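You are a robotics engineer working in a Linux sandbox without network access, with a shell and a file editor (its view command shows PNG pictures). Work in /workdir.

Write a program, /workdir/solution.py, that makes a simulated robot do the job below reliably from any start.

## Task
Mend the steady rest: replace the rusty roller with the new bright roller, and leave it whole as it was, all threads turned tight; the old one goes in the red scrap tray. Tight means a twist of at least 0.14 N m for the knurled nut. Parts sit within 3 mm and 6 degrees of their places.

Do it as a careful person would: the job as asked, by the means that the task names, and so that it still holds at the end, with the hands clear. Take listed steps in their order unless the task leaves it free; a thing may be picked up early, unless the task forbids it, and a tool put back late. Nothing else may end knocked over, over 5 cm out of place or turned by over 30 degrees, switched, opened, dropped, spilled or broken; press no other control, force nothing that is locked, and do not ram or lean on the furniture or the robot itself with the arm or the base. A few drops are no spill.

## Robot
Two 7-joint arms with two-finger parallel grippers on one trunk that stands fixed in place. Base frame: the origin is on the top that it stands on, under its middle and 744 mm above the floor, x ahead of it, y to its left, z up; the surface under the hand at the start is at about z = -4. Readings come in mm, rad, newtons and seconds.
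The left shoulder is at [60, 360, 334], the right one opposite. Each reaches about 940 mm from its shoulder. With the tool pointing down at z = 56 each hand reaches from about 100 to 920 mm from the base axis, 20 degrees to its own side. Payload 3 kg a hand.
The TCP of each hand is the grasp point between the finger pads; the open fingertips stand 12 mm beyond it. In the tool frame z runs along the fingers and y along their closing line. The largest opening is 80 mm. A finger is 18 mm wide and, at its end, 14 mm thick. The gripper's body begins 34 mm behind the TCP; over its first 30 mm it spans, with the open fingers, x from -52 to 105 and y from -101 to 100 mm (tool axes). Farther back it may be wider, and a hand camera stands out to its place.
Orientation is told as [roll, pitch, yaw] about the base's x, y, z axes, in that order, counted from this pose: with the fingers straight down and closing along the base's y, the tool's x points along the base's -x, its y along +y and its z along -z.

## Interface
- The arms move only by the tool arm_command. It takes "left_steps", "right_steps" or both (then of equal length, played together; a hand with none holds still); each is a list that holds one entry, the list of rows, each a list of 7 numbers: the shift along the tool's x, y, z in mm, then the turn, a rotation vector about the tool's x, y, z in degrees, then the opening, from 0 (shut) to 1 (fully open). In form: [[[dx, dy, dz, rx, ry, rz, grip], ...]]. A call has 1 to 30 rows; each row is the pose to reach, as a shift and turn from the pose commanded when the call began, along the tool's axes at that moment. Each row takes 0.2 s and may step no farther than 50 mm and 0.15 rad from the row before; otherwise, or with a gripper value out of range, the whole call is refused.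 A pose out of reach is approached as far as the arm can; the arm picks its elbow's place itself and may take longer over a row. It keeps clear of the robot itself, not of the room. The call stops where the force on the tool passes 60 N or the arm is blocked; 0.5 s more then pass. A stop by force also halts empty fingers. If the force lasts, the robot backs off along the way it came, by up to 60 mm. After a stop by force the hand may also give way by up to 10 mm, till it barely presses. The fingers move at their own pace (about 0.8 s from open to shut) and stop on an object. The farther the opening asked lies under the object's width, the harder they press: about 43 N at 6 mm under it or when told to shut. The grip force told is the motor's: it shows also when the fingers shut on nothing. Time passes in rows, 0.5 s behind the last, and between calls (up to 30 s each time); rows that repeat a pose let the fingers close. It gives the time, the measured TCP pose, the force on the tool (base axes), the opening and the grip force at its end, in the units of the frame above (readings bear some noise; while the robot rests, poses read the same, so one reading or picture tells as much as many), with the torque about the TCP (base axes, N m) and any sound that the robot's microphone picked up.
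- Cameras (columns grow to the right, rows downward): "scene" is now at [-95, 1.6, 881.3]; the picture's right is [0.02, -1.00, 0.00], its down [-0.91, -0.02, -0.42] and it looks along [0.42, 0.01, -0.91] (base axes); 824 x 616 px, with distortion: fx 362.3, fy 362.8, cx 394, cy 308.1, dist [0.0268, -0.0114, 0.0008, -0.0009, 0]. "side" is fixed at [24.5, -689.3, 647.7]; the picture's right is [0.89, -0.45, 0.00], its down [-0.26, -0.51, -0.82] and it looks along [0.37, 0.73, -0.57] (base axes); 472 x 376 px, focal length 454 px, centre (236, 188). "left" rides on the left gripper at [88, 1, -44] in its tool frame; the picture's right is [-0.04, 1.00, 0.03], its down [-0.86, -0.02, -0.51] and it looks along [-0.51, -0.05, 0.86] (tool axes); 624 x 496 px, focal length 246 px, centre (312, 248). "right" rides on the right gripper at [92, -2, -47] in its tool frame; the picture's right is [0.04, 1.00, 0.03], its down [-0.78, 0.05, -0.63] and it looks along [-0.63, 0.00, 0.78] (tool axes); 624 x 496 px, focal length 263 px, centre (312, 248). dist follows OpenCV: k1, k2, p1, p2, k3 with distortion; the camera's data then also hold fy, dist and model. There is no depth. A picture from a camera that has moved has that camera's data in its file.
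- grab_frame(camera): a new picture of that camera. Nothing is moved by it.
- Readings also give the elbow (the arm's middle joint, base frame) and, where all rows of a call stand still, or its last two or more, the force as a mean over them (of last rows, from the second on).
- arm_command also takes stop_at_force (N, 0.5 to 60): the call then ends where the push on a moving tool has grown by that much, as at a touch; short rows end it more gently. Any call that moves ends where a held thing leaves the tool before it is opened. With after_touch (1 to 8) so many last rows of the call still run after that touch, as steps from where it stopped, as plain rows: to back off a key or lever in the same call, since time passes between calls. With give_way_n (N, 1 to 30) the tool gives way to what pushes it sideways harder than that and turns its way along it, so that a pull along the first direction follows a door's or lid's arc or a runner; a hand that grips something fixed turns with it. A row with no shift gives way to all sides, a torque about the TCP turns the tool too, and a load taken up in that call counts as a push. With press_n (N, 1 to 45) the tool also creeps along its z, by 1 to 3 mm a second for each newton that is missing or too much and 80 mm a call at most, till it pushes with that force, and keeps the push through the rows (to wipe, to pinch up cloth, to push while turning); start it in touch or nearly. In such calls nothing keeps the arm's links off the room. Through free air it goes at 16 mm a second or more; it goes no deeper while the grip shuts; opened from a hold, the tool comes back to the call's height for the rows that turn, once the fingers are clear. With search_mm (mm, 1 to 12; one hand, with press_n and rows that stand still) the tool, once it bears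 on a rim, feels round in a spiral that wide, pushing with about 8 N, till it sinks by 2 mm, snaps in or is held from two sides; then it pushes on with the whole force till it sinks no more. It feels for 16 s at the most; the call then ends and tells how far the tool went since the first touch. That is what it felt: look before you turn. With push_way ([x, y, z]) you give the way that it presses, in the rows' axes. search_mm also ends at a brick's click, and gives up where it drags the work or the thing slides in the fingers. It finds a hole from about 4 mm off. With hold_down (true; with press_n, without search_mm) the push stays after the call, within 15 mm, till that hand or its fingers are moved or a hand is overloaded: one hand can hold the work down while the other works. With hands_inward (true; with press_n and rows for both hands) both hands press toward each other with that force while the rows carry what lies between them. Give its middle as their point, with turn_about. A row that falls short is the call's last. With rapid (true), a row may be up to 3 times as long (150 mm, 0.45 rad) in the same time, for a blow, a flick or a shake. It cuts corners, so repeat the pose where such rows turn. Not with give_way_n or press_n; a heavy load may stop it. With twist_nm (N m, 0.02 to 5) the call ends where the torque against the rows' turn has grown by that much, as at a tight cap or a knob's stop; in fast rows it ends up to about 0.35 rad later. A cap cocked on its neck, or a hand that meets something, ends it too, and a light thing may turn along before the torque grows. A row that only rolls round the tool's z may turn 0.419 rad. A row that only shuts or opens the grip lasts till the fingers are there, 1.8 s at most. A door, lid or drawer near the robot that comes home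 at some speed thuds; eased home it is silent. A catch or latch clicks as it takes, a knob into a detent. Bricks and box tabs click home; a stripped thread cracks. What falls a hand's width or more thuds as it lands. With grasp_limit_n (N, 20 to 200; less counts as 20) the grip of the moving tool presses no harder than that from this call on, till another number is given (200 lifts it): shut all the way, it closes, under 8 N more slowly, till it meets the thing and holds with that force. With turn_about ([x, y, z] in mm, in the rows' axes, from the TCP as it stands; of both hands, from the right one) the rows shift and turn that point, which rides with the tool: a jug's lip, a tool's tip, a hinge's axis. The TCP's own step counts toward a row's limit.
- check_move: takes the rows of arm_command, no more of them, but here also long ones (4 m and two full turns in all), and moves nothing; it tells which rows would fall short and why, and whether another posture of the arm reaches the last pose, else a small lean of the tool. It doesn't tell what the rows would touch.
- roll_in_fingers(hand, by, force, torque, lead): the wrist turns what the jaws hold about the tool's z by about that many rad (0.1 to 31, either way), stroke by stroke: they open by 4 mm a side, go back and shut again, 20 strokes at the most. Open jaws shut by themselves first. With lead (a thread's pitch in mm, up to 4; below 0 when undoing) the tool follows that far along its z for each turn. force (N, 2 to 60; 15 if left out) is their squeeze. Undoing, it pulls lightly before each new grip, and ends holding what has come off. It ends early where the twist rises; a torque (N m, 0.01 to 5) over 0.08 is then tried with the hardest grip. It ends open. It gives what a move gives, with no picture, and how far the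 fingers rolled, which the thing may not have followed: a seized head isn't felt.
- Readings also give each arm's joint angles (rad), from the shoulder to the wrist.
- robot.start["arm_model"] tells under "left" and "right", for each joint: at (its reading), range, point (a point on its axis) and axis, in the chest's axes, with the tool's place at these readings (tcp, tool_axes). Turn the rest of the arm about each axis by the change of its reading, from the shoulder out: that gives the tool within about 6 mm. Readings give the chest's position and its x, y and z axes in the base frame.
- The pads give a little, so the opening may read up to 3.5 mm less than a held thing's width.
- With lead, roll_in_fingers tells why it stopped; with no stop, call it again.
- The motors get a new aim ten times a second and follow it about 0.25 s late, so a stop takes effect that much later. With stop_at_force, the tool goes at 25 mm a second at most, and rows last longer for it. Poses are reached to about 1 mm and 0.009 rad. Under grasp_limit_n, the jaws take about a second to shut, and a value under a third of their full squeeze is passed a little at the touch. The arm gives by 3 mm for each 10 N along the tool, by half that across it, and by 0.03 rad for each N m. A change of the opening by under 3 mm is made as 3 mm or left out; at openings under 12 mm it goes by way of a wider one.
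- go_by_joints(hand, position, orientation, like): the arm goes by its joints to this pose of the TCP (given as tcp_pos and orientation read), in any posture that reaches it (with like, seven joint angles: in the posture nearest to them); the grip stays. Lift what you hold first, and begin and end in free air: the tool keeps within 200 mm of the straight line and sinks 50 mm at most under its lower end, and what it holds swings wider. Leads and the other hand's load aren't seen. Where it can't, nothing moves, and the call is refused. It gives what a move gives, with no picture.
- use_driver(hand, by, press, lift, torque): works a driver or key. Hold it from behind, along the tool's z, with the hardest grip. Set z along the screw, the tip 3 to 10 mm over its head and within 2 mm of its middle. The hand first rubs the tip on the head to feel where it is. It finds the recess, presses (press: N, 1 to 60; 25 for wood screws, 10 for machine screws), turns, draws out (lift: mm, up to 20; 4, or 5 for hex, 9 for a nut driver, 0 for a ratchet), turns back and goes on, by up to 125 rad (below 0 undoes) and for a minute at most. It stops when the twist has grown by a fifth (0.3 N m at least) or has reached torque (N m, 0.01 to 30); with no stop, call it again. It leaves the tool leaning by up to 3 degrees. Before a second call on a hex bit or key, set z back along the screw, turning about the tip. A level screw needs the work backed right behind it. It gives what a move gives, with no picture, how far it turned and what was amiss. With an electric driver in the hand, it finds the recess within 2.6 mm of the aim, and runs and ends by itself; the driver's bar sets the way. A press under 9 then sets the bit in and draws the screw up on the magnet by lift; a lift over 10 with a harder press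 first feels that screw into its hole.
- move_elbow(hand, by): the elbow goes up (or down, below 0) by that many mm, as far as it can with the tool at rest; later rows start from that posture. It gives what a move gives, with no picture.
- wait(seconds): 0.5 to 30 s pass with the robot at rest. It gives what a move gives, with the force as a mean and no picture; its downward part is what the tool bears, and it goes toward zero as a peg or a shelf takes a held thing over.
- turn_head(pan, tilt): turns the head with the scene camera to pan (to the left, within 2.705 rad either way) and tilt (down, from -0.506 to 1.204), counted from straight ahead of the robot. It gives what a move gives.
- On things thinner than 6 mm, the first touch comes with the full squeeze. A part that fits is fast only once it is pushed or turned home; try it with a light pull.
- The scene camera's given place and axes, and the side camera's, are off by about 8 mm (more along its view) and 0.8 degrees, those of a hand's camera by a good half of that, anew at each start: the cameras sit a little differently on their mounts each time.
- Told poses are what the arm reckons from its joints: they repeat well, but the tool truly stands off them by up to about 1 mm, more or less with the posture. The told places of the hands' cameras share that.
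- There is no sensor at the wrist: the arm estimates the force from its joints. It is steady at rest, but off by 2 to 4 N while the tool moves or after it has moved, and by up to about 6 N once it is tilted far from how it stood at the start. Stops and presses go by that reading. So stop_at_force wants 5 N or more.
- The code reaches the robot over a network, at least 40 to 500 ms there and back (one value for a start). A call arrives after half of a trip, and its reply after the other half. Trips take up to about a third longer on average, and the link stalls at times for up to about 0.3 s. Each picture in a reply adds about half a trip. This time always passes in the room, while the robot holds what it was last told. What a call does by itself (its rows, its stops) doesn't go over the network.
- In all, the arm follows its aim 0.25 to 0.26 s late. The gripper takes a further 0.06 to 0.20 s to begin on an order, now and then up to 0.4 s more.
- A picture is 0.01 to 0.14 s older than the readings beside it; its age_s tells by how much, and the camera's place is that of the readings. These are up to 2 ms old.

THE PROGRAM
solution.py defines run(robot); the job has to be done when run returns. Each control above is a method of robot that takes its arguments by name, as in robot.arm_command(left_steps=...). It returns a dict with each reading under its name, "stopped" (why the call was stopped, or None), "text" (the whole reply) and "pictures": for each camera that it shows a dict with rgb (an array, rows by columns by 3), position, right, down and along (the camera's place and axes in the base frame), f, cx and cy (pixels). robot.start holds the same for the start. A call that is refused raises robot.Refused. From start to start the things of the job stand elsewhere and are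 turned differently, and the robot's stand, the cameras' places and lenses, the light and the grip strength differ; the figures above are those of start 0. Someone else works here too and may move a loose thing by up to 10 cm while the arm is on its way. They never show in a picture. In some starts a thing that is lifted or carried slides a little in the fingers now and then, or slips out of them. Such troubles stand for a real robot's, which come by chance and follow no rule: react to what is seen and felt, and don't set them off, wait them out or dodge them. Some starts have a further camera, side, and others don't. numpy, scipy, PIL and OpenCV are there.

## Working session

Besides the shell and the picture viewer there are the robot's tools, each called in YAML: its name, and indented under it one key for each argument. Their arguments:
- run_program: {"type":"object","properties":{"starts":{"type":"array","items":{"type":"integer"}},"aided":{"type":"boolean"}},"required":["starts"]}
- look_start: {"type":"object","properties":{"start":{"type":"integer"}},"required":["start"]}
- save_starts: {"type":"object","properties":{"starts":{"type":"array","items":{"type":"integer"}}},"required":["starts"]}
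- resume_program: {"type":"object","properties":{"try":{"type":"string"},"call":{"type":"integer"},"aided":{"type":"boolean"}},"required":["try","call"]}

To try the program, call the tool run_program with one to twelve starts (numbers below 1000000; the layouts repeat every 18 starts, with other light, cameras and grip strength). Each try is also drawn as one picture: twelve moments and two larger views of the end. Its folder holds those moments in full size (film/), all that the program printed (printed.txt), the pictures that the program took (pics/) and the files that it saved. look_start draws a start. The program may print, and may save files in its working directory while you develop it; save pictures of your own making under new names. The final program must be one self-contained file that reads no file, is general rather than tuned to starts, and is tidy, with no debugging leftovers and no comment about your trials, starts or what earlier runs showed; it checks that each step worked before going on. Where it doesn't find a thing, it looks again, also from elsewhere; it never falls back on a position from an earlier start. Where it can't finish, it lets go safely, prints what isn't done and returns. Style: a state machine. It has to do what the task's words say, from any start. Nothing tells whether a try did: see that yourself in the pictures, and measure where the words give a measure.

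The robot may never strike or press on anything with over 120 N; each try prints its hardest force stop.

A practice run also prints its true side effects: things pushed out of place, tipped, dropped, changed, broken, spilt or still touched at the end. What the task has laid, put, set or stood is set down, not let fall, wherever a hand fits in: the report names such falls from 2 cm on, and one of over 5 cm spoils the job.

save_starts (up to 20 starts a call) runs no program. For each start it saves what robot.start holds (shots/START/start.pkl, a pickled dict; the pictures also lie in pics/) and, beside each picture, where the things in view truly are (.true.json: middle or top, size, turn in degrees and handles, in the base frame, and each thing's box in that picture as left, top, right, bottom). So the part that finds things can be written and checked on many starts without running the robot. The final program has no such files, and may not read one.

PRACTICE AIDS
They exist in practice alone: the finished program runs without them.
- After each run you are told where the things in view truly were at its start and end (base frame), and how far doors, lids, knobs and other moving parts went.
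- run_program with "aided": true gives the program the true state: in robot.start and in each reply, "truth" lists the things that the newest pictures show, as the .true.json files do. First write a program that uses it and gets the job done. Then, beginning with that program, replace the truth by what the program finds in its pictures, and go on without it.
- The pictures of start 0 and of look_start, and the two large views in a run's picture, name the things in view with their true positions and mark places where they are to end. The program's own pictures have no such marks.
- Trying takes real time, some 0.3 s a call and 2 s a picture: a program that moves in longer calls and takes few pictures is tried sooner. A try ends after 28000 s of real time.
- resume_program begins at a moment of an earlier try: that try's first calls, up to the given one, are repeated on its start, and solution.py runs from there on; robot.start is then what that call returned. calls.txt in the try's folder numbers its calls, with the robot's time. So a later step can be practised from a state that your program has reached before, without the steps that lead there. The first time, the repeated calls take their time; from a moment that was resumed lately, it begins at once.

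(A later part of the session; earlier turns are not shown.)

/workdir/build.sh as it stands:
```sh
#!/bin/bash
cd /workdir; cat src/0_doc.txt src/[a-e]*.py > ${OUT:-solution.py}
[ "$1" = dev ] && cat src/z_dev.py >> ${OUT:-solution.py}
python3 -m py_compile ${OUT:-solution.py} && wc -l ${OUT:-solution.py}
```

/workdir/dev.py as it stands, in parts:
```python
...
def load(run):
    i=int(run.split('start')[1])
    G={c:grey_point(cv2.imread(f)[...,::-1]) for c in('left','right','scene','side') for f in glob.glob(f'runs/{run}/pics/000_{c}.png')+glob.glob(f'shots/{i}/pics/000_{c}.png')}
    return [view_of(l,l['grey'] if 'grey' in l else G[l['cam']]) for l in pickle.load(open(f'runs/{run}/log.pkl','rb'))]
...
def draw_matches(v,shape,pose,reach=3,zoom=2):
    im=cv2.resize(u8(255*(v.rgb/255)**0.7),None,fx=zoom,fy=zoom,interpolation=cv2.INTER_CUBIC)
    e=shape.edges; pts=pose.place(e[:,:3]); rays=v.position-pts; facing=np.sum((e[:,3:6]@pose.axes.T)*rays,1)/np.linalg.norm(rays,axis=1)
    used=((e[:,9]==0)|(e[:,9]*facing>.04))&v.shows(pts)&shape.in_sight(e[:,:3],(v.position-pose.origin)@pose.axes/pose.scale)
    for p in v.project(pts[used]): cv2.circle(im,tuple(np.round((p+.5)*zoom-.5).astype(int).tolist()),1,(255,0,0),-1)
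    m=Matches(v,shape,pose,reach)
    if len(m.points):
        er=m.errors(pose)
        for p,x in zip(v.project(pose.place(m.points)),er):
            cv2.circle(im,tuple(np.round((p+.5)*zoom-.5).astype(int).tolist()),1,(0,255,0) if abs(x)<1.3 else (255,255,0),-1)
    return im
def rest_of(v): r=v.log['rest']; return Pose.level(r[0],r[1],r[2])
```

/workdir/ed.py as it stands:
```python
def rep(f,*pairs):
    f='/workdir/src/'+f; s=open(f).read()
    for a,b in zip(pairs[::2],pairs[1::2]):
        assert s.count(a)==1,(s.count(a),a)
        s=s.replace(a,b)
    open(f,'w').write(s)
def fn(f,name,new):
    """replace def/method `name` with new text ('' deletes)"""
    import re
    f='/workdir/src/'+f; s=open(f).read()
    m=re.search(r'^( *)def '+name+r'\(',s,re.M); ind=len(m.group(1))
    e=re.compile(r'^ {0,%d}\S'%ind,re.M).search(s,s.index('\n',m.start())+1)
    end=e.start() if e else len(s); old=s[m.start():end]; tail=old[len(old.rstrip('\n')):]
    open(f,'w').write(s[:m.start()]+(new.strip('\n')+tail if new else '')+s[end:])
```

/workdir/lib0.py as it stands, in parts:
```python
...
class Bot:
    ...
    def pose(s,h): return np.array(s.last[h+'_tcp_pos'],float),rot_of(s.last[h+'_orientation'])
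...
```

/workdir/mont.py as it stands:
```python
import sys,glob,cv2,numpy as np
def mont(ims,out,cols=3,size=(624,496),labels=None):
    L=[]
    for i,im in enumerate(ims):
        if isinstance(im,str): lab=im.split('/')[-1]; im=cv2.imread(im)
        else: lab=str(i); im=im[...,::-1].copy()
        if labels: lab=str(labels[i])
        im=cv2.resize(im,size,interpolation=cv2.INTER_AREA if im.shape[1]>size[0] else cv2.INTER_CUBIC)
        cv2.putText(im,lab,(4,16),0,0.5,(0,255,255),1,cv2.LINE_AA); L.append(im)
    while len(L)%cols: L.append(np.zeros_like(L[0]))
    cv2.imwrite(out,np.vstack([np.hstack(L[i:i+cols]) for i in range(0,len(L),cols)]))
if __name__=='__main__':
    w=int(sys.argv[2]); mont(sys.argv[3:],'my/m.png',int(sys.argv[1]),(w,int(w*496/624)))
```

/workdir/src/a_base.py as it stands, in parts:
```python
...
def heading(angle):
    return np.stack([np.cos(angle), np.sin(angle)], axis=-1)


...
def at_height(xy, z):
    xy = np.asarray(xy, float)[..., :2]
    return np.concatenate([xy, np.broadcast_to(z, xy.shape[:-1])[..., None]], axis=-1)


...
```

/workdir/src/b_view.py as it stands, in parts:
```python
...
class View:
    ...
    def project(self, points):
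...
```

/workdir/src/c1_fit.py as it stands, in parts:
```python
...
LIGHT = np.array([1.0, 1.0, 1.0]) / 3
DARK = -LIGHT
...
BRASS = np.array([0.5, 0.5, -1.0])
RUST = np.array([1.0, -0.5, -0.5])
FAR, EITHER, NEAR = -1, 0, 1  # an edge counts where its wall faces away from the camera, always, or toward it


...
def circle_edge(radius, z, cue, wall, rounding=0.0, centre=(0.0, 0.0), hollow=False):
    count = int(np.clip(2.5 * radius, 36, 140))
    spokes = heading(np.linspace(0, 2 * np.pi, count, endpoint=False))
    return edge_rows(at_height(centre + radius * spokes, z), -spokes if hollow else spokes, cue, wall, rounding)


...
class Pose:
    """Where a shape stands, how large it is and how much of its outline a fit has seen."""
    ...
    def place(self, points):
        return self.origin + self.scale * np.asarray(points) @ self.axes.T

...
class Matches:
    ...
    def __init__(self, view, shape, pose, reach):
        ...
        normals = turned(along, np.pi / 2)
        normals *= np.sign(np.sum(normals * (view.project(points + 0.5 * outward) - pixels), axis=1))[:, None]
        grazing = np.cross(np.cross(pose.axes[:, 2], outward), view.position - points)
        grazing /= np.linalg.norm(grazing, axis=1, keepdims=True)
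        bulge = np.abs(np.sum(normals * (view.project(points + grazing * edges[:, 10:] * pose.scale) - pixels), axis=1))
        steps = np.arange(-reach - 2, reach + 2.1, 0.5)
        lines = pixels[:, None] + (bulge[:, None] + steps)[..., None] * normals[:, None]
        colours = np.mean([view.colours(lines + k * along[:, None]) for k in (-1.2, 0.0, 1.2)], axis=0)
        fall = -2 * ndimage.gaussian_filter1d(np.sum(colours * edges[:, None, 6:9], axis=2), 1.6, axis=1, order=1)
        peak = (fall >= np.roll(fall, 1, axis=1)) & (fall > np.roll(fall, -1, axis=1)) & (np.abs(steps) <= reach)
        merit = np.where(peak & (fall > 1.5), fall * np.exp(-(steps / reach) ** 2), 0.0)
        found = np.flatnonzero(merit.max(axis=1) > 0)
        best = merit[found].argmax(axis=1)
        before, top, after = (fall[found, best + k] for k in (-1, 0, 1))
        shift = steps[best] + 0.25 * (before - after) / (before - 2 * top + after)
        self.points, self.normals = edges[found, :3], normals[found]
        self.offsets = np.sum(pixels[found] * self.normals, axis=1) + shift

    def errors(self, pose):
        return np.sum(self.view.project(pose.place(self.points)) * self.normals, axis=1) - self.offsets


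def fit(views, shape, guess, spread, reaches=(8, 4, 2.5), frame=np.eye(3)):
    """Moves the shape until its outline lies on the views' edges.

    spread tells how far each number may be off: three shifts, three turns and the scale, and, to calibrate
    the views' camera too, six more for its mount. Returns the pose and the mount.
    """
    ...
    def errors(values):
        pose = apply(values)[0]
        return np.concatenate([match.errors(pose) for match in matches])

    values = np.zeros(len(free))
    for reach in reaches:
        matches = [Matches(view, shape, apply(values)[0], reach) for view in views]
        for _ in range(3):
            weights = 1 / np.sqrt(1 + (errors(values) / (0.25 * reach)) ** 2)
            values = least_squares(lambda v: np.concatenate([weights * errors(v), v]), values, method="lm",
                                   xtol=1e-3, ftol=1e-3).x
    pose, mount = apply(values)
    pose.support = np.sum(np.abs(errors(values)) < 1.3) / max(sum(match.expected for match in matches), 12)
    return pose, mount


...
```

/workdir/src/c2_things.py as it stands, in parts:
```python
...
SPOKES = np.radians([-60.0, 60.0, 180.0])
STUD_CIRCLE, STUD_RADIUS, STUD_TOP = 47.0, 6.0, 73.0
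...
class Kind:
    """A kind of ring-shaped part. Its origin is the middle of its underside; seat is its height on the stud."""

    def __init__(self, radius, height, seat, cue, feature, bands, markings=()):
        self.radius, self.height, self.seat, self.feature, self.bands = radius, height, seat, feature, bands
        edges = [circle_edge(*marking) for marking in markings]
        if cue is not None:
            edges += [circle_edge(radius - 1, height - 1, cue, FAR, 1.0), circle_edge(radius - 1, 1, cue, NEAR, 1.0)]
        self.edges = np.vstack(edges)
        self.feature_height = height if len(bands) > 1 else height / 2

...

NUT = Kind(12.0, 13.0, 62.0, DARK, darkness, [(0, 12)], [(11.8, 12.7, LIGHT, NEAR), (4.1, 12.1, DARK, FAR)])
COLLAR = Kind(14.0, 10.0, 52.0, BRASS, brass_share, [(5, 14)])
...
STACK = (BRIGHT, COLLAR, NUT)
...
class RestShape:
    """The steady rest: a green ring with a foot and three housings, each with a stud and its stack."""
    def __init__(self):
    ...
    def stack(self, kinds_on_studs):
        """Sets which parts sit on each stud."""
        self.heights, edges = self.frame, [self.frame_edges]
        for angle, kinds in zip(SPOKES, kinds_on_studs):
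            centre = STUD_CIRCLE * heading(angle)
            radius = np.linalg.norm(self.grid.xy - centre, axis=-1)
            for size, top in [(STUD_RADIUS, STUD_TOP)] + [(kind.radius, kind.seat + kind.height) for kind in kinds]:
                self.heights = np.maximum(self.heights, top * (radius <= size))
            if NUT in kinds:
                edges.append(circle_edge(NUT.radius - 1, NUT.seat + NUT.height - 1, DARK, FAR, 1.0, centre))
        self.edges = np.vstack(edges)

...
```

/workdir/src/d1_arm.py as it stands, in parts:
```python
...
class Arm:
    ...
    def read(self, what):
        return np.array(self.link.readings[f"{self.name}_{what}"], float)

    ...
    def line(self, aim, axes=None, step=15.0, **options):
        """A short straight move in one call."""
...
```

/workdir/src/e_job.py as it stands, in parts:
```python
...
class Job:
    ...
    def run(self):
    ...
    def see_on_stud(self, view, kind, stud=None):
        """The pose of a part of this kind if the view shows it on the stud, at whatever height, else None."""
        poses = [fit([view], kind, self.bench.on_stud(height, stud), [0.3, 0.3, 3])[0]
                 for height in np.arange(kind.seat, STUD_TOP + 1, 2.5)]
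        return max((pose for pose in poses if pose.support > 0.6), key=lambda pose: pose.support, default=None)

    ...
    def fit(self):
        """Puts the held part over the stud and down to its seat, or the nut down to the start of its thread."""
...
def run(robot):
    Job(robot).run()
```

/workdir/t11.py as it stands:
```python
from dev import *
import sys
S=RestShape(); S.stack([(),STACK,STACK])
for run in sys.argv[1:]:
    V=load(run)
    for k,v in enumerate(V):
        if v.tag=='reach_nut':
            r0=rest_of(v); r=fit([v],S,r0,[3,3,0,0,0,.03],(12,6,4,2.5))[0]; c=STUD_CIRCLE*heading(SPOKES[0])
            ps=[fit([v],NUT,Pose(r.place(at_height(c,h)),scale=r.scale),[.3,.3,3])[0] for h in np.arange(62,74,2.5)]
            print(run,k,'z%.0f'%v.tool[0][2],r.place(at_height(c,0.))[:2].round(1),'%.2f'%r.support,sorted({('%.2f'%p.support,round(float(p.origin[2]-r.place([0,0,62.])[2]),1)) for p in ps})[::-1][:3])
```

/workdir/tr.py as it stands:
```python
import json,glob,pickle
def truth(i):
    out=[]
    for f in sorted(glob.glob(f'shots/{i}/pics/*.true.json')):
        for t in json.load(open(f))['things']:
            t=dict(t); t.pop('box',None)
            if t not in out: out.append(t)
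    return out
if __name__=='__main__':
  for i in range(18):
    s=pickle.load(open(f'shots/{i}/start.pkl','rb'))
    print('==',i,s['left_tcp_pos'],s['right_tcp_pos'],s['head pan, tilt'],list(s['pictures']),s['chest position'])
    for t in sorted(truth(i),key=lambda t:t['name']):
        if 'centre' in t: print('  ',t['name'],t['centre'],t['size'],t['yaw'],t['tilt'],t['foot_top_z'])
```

```bash
cd /workdir && python3 - <<'EOF'
s=open('dev.py').read()
s=s.replace("""        for p,x in zip(v.project(pose.place(m.points)),er):
""","""        for p,x,n in zip(v.project(pose.place(m.points)),er,m.normals):
            if abs(x)>=1.3: cv2.line(im,tuple(np.round((p+.5)*zoom-.5).astype(int).tolist()),tuple(np.round((p-x*n+.5)*zoom-.5).astype(int).tolist()),(255,255,0))
""")
s+='''
def crop(v,kind,p,zoom=5,w=500,h=500):
    im=draw_matches(v,kind,p,zoom=zoom); im=cv2.copyMakeBorder(im,h,h,w,w,0); x,y=(v.project(p.place([0,0,kind.height/2]))*zoom).astype(int); return im[y+h//2:y+h//2+h,x+w//2:x+w//2+w]
'''
open('dev.py','w').write(s)
EOF
cat > t12.py <<'EOF'
from dev import *
S=RestShape(); S.stack([(),STACK,STACK]); ims=[]
for run,ks in[('013_start1',(35,70,81)),('013_start2',(7,34))]:
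    V=load(run)
    for k in ks:
        v=V[k]; r=fit([v],S,rest_of(v),[3,3,0,0,0,.03],(12,6,4,2.5))[0]; c=STUD_CIRCLE*heading(SPOKES[0])
        p=max([fit([v],NUT,Pose(r.place(at_height(c,h)),scale=r.scale),[.3,.3,3])[0] for h in np.arange(62,74,2.5)],key=lambda p:p.support)
        if run[-1]=='1' or k==34: ims.append(crop(v,NUT,p,7,624,496))
        if run[-1]=='2': ims.append(draw_matches(v,S,r))
mont(ims,'my/m.png',3,(640,509))
EOF
python3 t12.py; grep calibrate runs/013_start*/trace.txt; cat runs/013_start2/pics/000_right.json
```

```text
runs/013_start0/trace.txt:   > calibrate_hand [327.3, 43.1, -3.7] sup0.95 tilt0.0 s1.072 mount[0.724, 1.322, -8.956, -0.002, -0.004, 0.003] rust[0.75 0.   0.  ]
runs/013_start1/trace.txt:   > calibrate_hand [355.9, 56.1, -3.2] sup0.86 tilt0.0 s0.948 mount[2.163, 3.78, -8.302, -0.001, 0.006, -0.01] rust[0.8 0.  0. ]
runs/013_start2/trace.txt:   > calibrate_hand [257.7, 1.0, -6.8] sup0.95 tilt0.0 s1.069 mount[-1.604, -2.411, 3.864, -0.003, 0.004, 0.002] rust[0.77 0.   0.  ]
runs/013_start2/trace.txt:   > calibrate_hand [257.9, 1.2, -7.2] sup0.97 tilt0.0 s1.073 mount[-2.931, 4.886, -1.073, -0.002, -0.004, 0.0] rust[0.71 0.   0.  ]
{"position": [431.6, -339.8, 317.2], "right": [-0.0753, 0.9971, -0.0124], "down": [0.8005, 0.0678, 0.5954], "along": [0.5945, 0.0349, -0.8034], "f": 266.8, "cx": 312.0, "cy": 248.0, "age_s": 0.044}
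```

View /workdir/my/m.png

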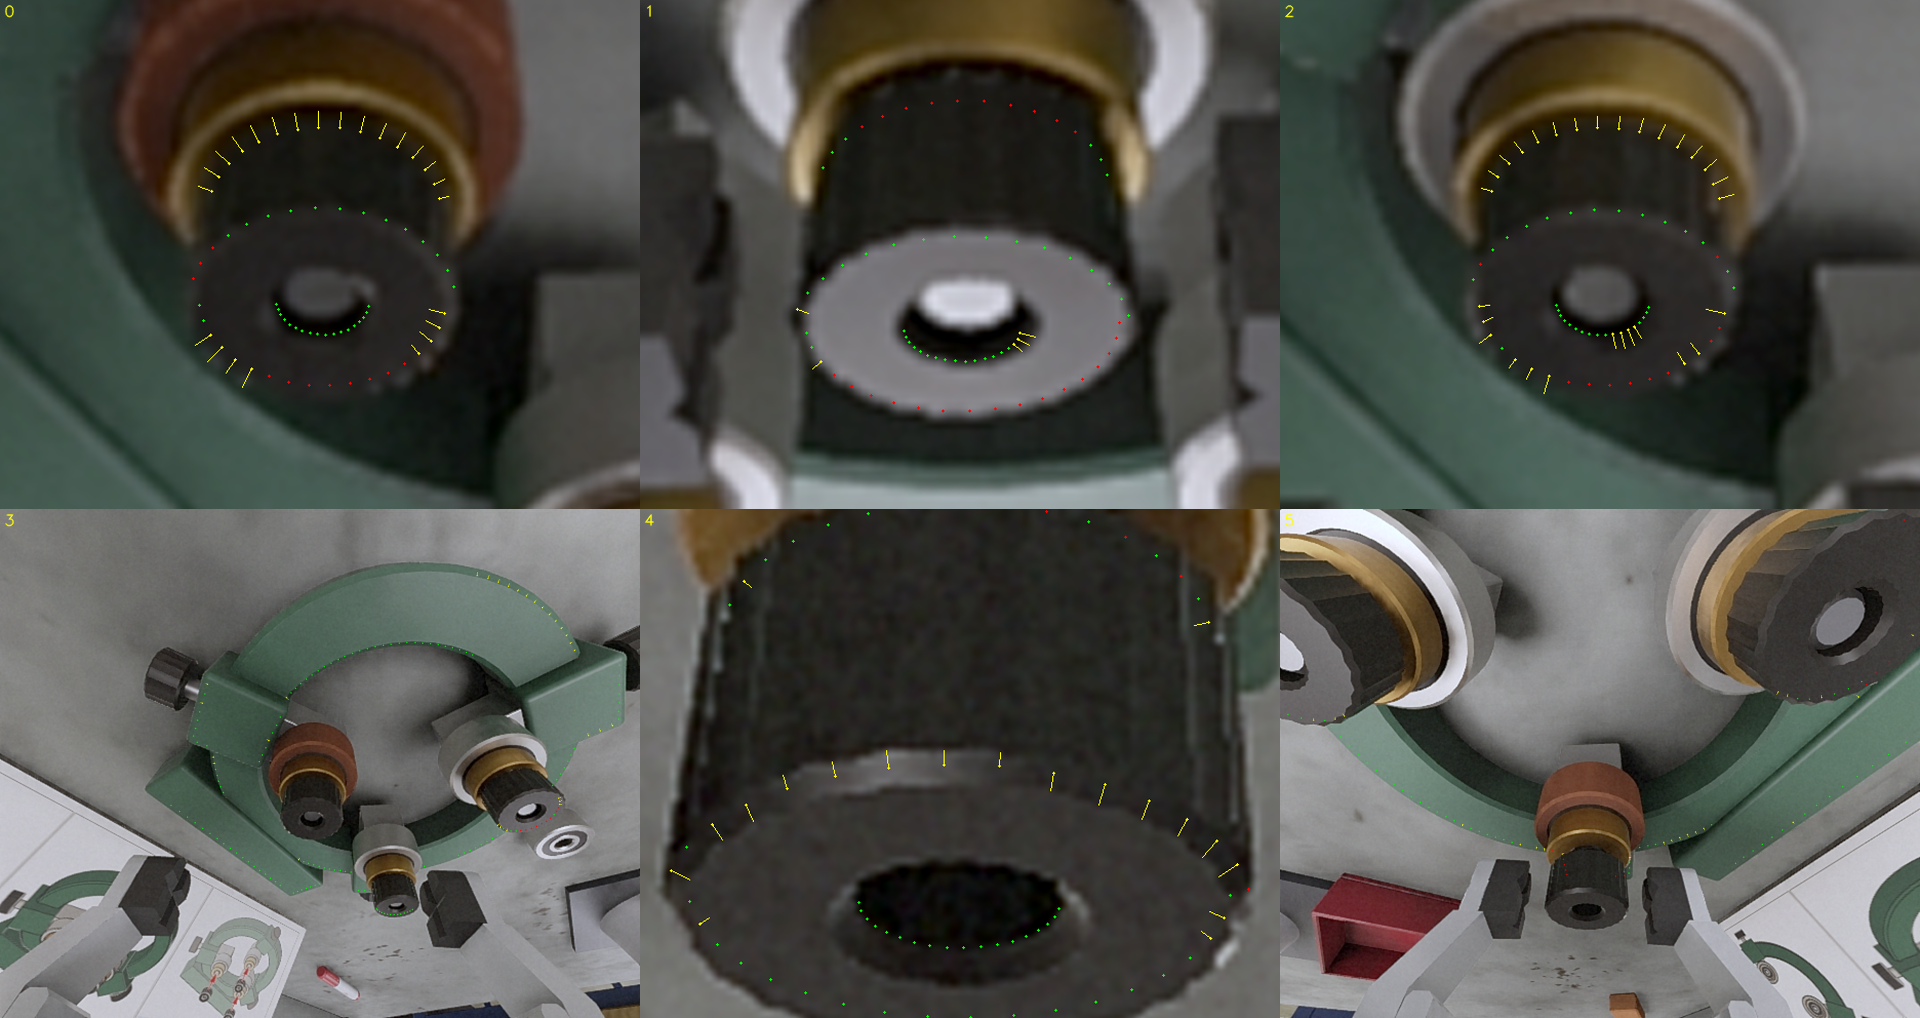

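```bash
cd /workdir && python3 - <<'EOF'
from ed import *
rep('c1_fit.py','''RUST = np.array([1.0, -0.5, -0.5])
''','''RUST = np.array([1.0, -0.5, -0.5])
ANY = np.zeros(3)  # stands for any change of colour
''','''        fall = -2 * ndimage.gaussian_filter1d(np.sum(colours * edges[:, None, 6:9], axis=2), 1.6, axis=1, order=1)
''','''        slopes, cues = -2 * ndimage.gaussian_filter1d(colours, 1.6, axis=1, order=1), edges[:, None, 6:9]
        fall = np.where(cues.any(axis=2), np.sum(slopes * cues, axis=2), np.abs(slopes).mean(axis=2))
''','''- self.offsets

''','''- self.offsets

    def agreeing(self, pose):
        """How many edges lie where the pose wants them, to about a pixel or 0.7 mm."""
        ranges = np.linalg.norm(pose.place(self.points) - self.view.position, axis=1)
        return np.sum(np.abs(self.errors(pose)) < np.maximum(1.2, 0.7 * self.view.focal[0] / ranges))

''','''    pose.support = np.sum(np.abs(errors(values)) < 1.3) / max(''','''    pose.support = sum(match.agreeing(pose) for match in matches) / max(''')
rep('c2_things.py','''    def __init__(self, radius, height, seat, cue, feature, bands, markings=()):
        self.radius, self.height, self.seat, self.feature, self.bands = radius, height, seat, feature, bands
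        edges = [circle_edge(*marking) for marking in markings]
        if cue is not None:
            edges += [circle_edge(radius - 1, height - 1, cue, FAR, 1.0), circle_edge(radius - 1, 1, cue, NEAR, 1.0)]
        self.edges = np.vstack(edges)
''','''    def __init__(self, radius, height, seat, feature, bands, circles):
        self.radius, self.height, self.seat = radius, height, seat
        self.feature, self.bands = feature, bands  # what stands out from above, and between which radii
        self.edges = np.vstack([circle_edge(*circle) for circle in circles])
''','NUT.height - 1, DARK, FAR','NUT.height - 1, ANY, FAR')
s=open('src/c2_things.py').read()
a=s.index('NUT = Kind'); b=s.index('STACK = ')
s=s[:a]+'''NUT = Kind(12.0, 13.0, 62.0, darkness, [(0, 12)],
           [(11, 12, ANY, FAR, 1), (11, 1, DARK, NEAR, 1), (11.8, 12.7, LIGHT, NEAR), (4.1, 12.1, DARK, FAR)])
COLLAR = Kind(14.0, 10.0, 52.0, brass_share, [(5, 14)],
              [(13, 9, BRASS, FAR, 1), (13, 1, BRASS, NEAR, 1)])
RUSTY = Kind(20.0, 18.0, 34.0, rust_share, [(6, 11), (14, 21)],
             [(19, 17, ANY, FAR, 1), (19, 1, ANY, NEAR, 1), (14.8, 18, -RUST, EITHER), (10, 18, RUST, EITHER)])
BRIGHT = Kind(20.0, 18.0, 34.0, darkness, [(0, 6), (10, 14.8)],
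              [(14.8, 18, DARK, EITHER), (10, 18, LIGHT, EITHER)])
'''+s[b:]
open('src/c2_things.py','w').write(s)
rep('e_job.py','if pose.support > 0.6), key','if pose.support > 0.55), key')
EOF
./build.sh dev; python3 t11.py 013_start1 013_start2 | cut -c1-100
```

```text
1408 solution.py
013_start1 35 z105 [370.2  14.2] 0.94 [('0.62', 0.6), ('0.60', 0.7), ('0.18', 7.4)]
013_start1 36 z105 [370.3  14. ] 0.96 [('0.65', 0.4), ('0.62', 0.5), ('0.31', 12.2)]
013_start1 38 z104 [370.3  14.3] 0.94 [('0.60', 0.6), ('0.60', 0.5), ('0.59', 0.6)]
013_start1 39 z104 [370.3  14.2] 0.94 [('0.62', 0.7), ('0.62', 0.6), ('0.28', 11.4)]
013_start1 40 z67 [370.  14.] 0.85 [('0.76', 0.8), ('0.34', 8.8), ('0.31', 5.3)]
013_start1 41 z72 [369.7  13.6] 0.82 [('0.74', 4.1), ('0.60', 4.5), ('0.46', 4.7)]
013_start1 43 z104 [369.9  14.2] 0.95 [('0.87', 3.6), ('0.85', 3.7), ('0.85', 3.6)]
013_start1 44 z104 [370.   14.1] 0.93 [('0.84', 3.8), ('0.84', 3.7), ('0.84', 3.6)]
013_start1 45 z67 [370.2  14.1] 0.77 [('0.91', 3.7), ('0.90', 3.7), ('0.43', 5.2)]
013_start1 69 z72 [370.4  13.2] 0.87 [('0.66', 3.4), ('0.66', 3.3), ('0.51', 5.1)]
013_start1 70 z69 [370.4  13.6] 0.93 [('0.61', 1.5), ('0.57', 1.0), ('0.32', 10.6)]
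013_start1 72 z104 [370.7  13.7] 0.96 [('0.66', -0.1), ('0.66', -0.2), ('0.65', 0.1)]
013_start1 73 z104 [370.6  13.7] 0.94 [('0.63', 0.1), ('0.62', -0.1), ('0.57', -0.2)]
013_start1 81 z104 [370.2  13.1] 0.96 [('0.56', 0.4), ('0.51', 0.3), ('0.50', 0.1)]
013_start1 82 z104 [370.2  13.2] 0.95 [('0.54', 0.3), ('0.53', 0.2), ('0.51', 0.1)]
013_start1 84 z104 [370.   13.5] 0.94 [('0.59', 0.4), ('0.59', 0.3), ('0.56', 0.5)]
013_start1 85 z103 [370.1  13.4] 0.94 [('0.65', 0.0), ('0.63', 0.2), ('0.62', 0.1)]
013_start1 86 z67 [369.9  13.2] 0.89 [('0.69', -0.0), ('0.49', 1.5), ('0.43', 4.6)]
013_start1 88 z104 [370.2  13.2] 0.91 [('0.59', 0.1), ('0.57', 0.2), ('0.56', 0.3)]
013_start1 89 z104 [370.2  13.1] 0.94 [('0.57', 0.2), ('0.57', 0.1), ('0.56', 0.3)]
013_start1 90 z67 [369.9  13.4] 0.89 [('0.72', 0.0), ('0.43', 0.8), ('0.37', 4.5)]
013_start1 92 z104 [370.2  13.5] 0.97 [('0.62', -0.2), ('0.60', -0.0), ('0.59', 0.2)]
013_start1 93 z104 [370.2  13.5] 0.95 [('0.62', 0.2), ('0.62', -0.0), ('0.62', -0.1)]
013_start2 7 z110 [284.2 -40.4] 0.77 [('0.90', 0.6), ('0.88', 0.5), ('0.36', 7.6)]
013_start2 8 z110 [284.5 -40.6] 0.79 [('0.83', 0.6), ('0.83', 0.5), ('0.39', 7.8)]
013_start2 31 z109 [284.3 -40.7] 0.80 [('0.97', 0.4), ('0.97', 0.3), ('0.32', 11.3)]
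013_start2 32 z109 [284.3 -40.8] 0.78 [('1.00', 0.4), ('0.51', 1.4), ('0.35', 7.8)]
013_start2 33 z73 [284.5 -40.2] 0.57 [('0.91', 1.2), ('0.80', 1.2), ('0.48', 8.0)]
013_start2 34 z77 [284.  -41.7] 0.61 [('0.75', 5.1), ('0.74', 5.1), ('0.42', 9.7)]
013_start2 35 z82 [284.  -41.8] 0.66 [('0.86', 8.5), ('0.78', 8.5), ('0.43', -0.8)]
```

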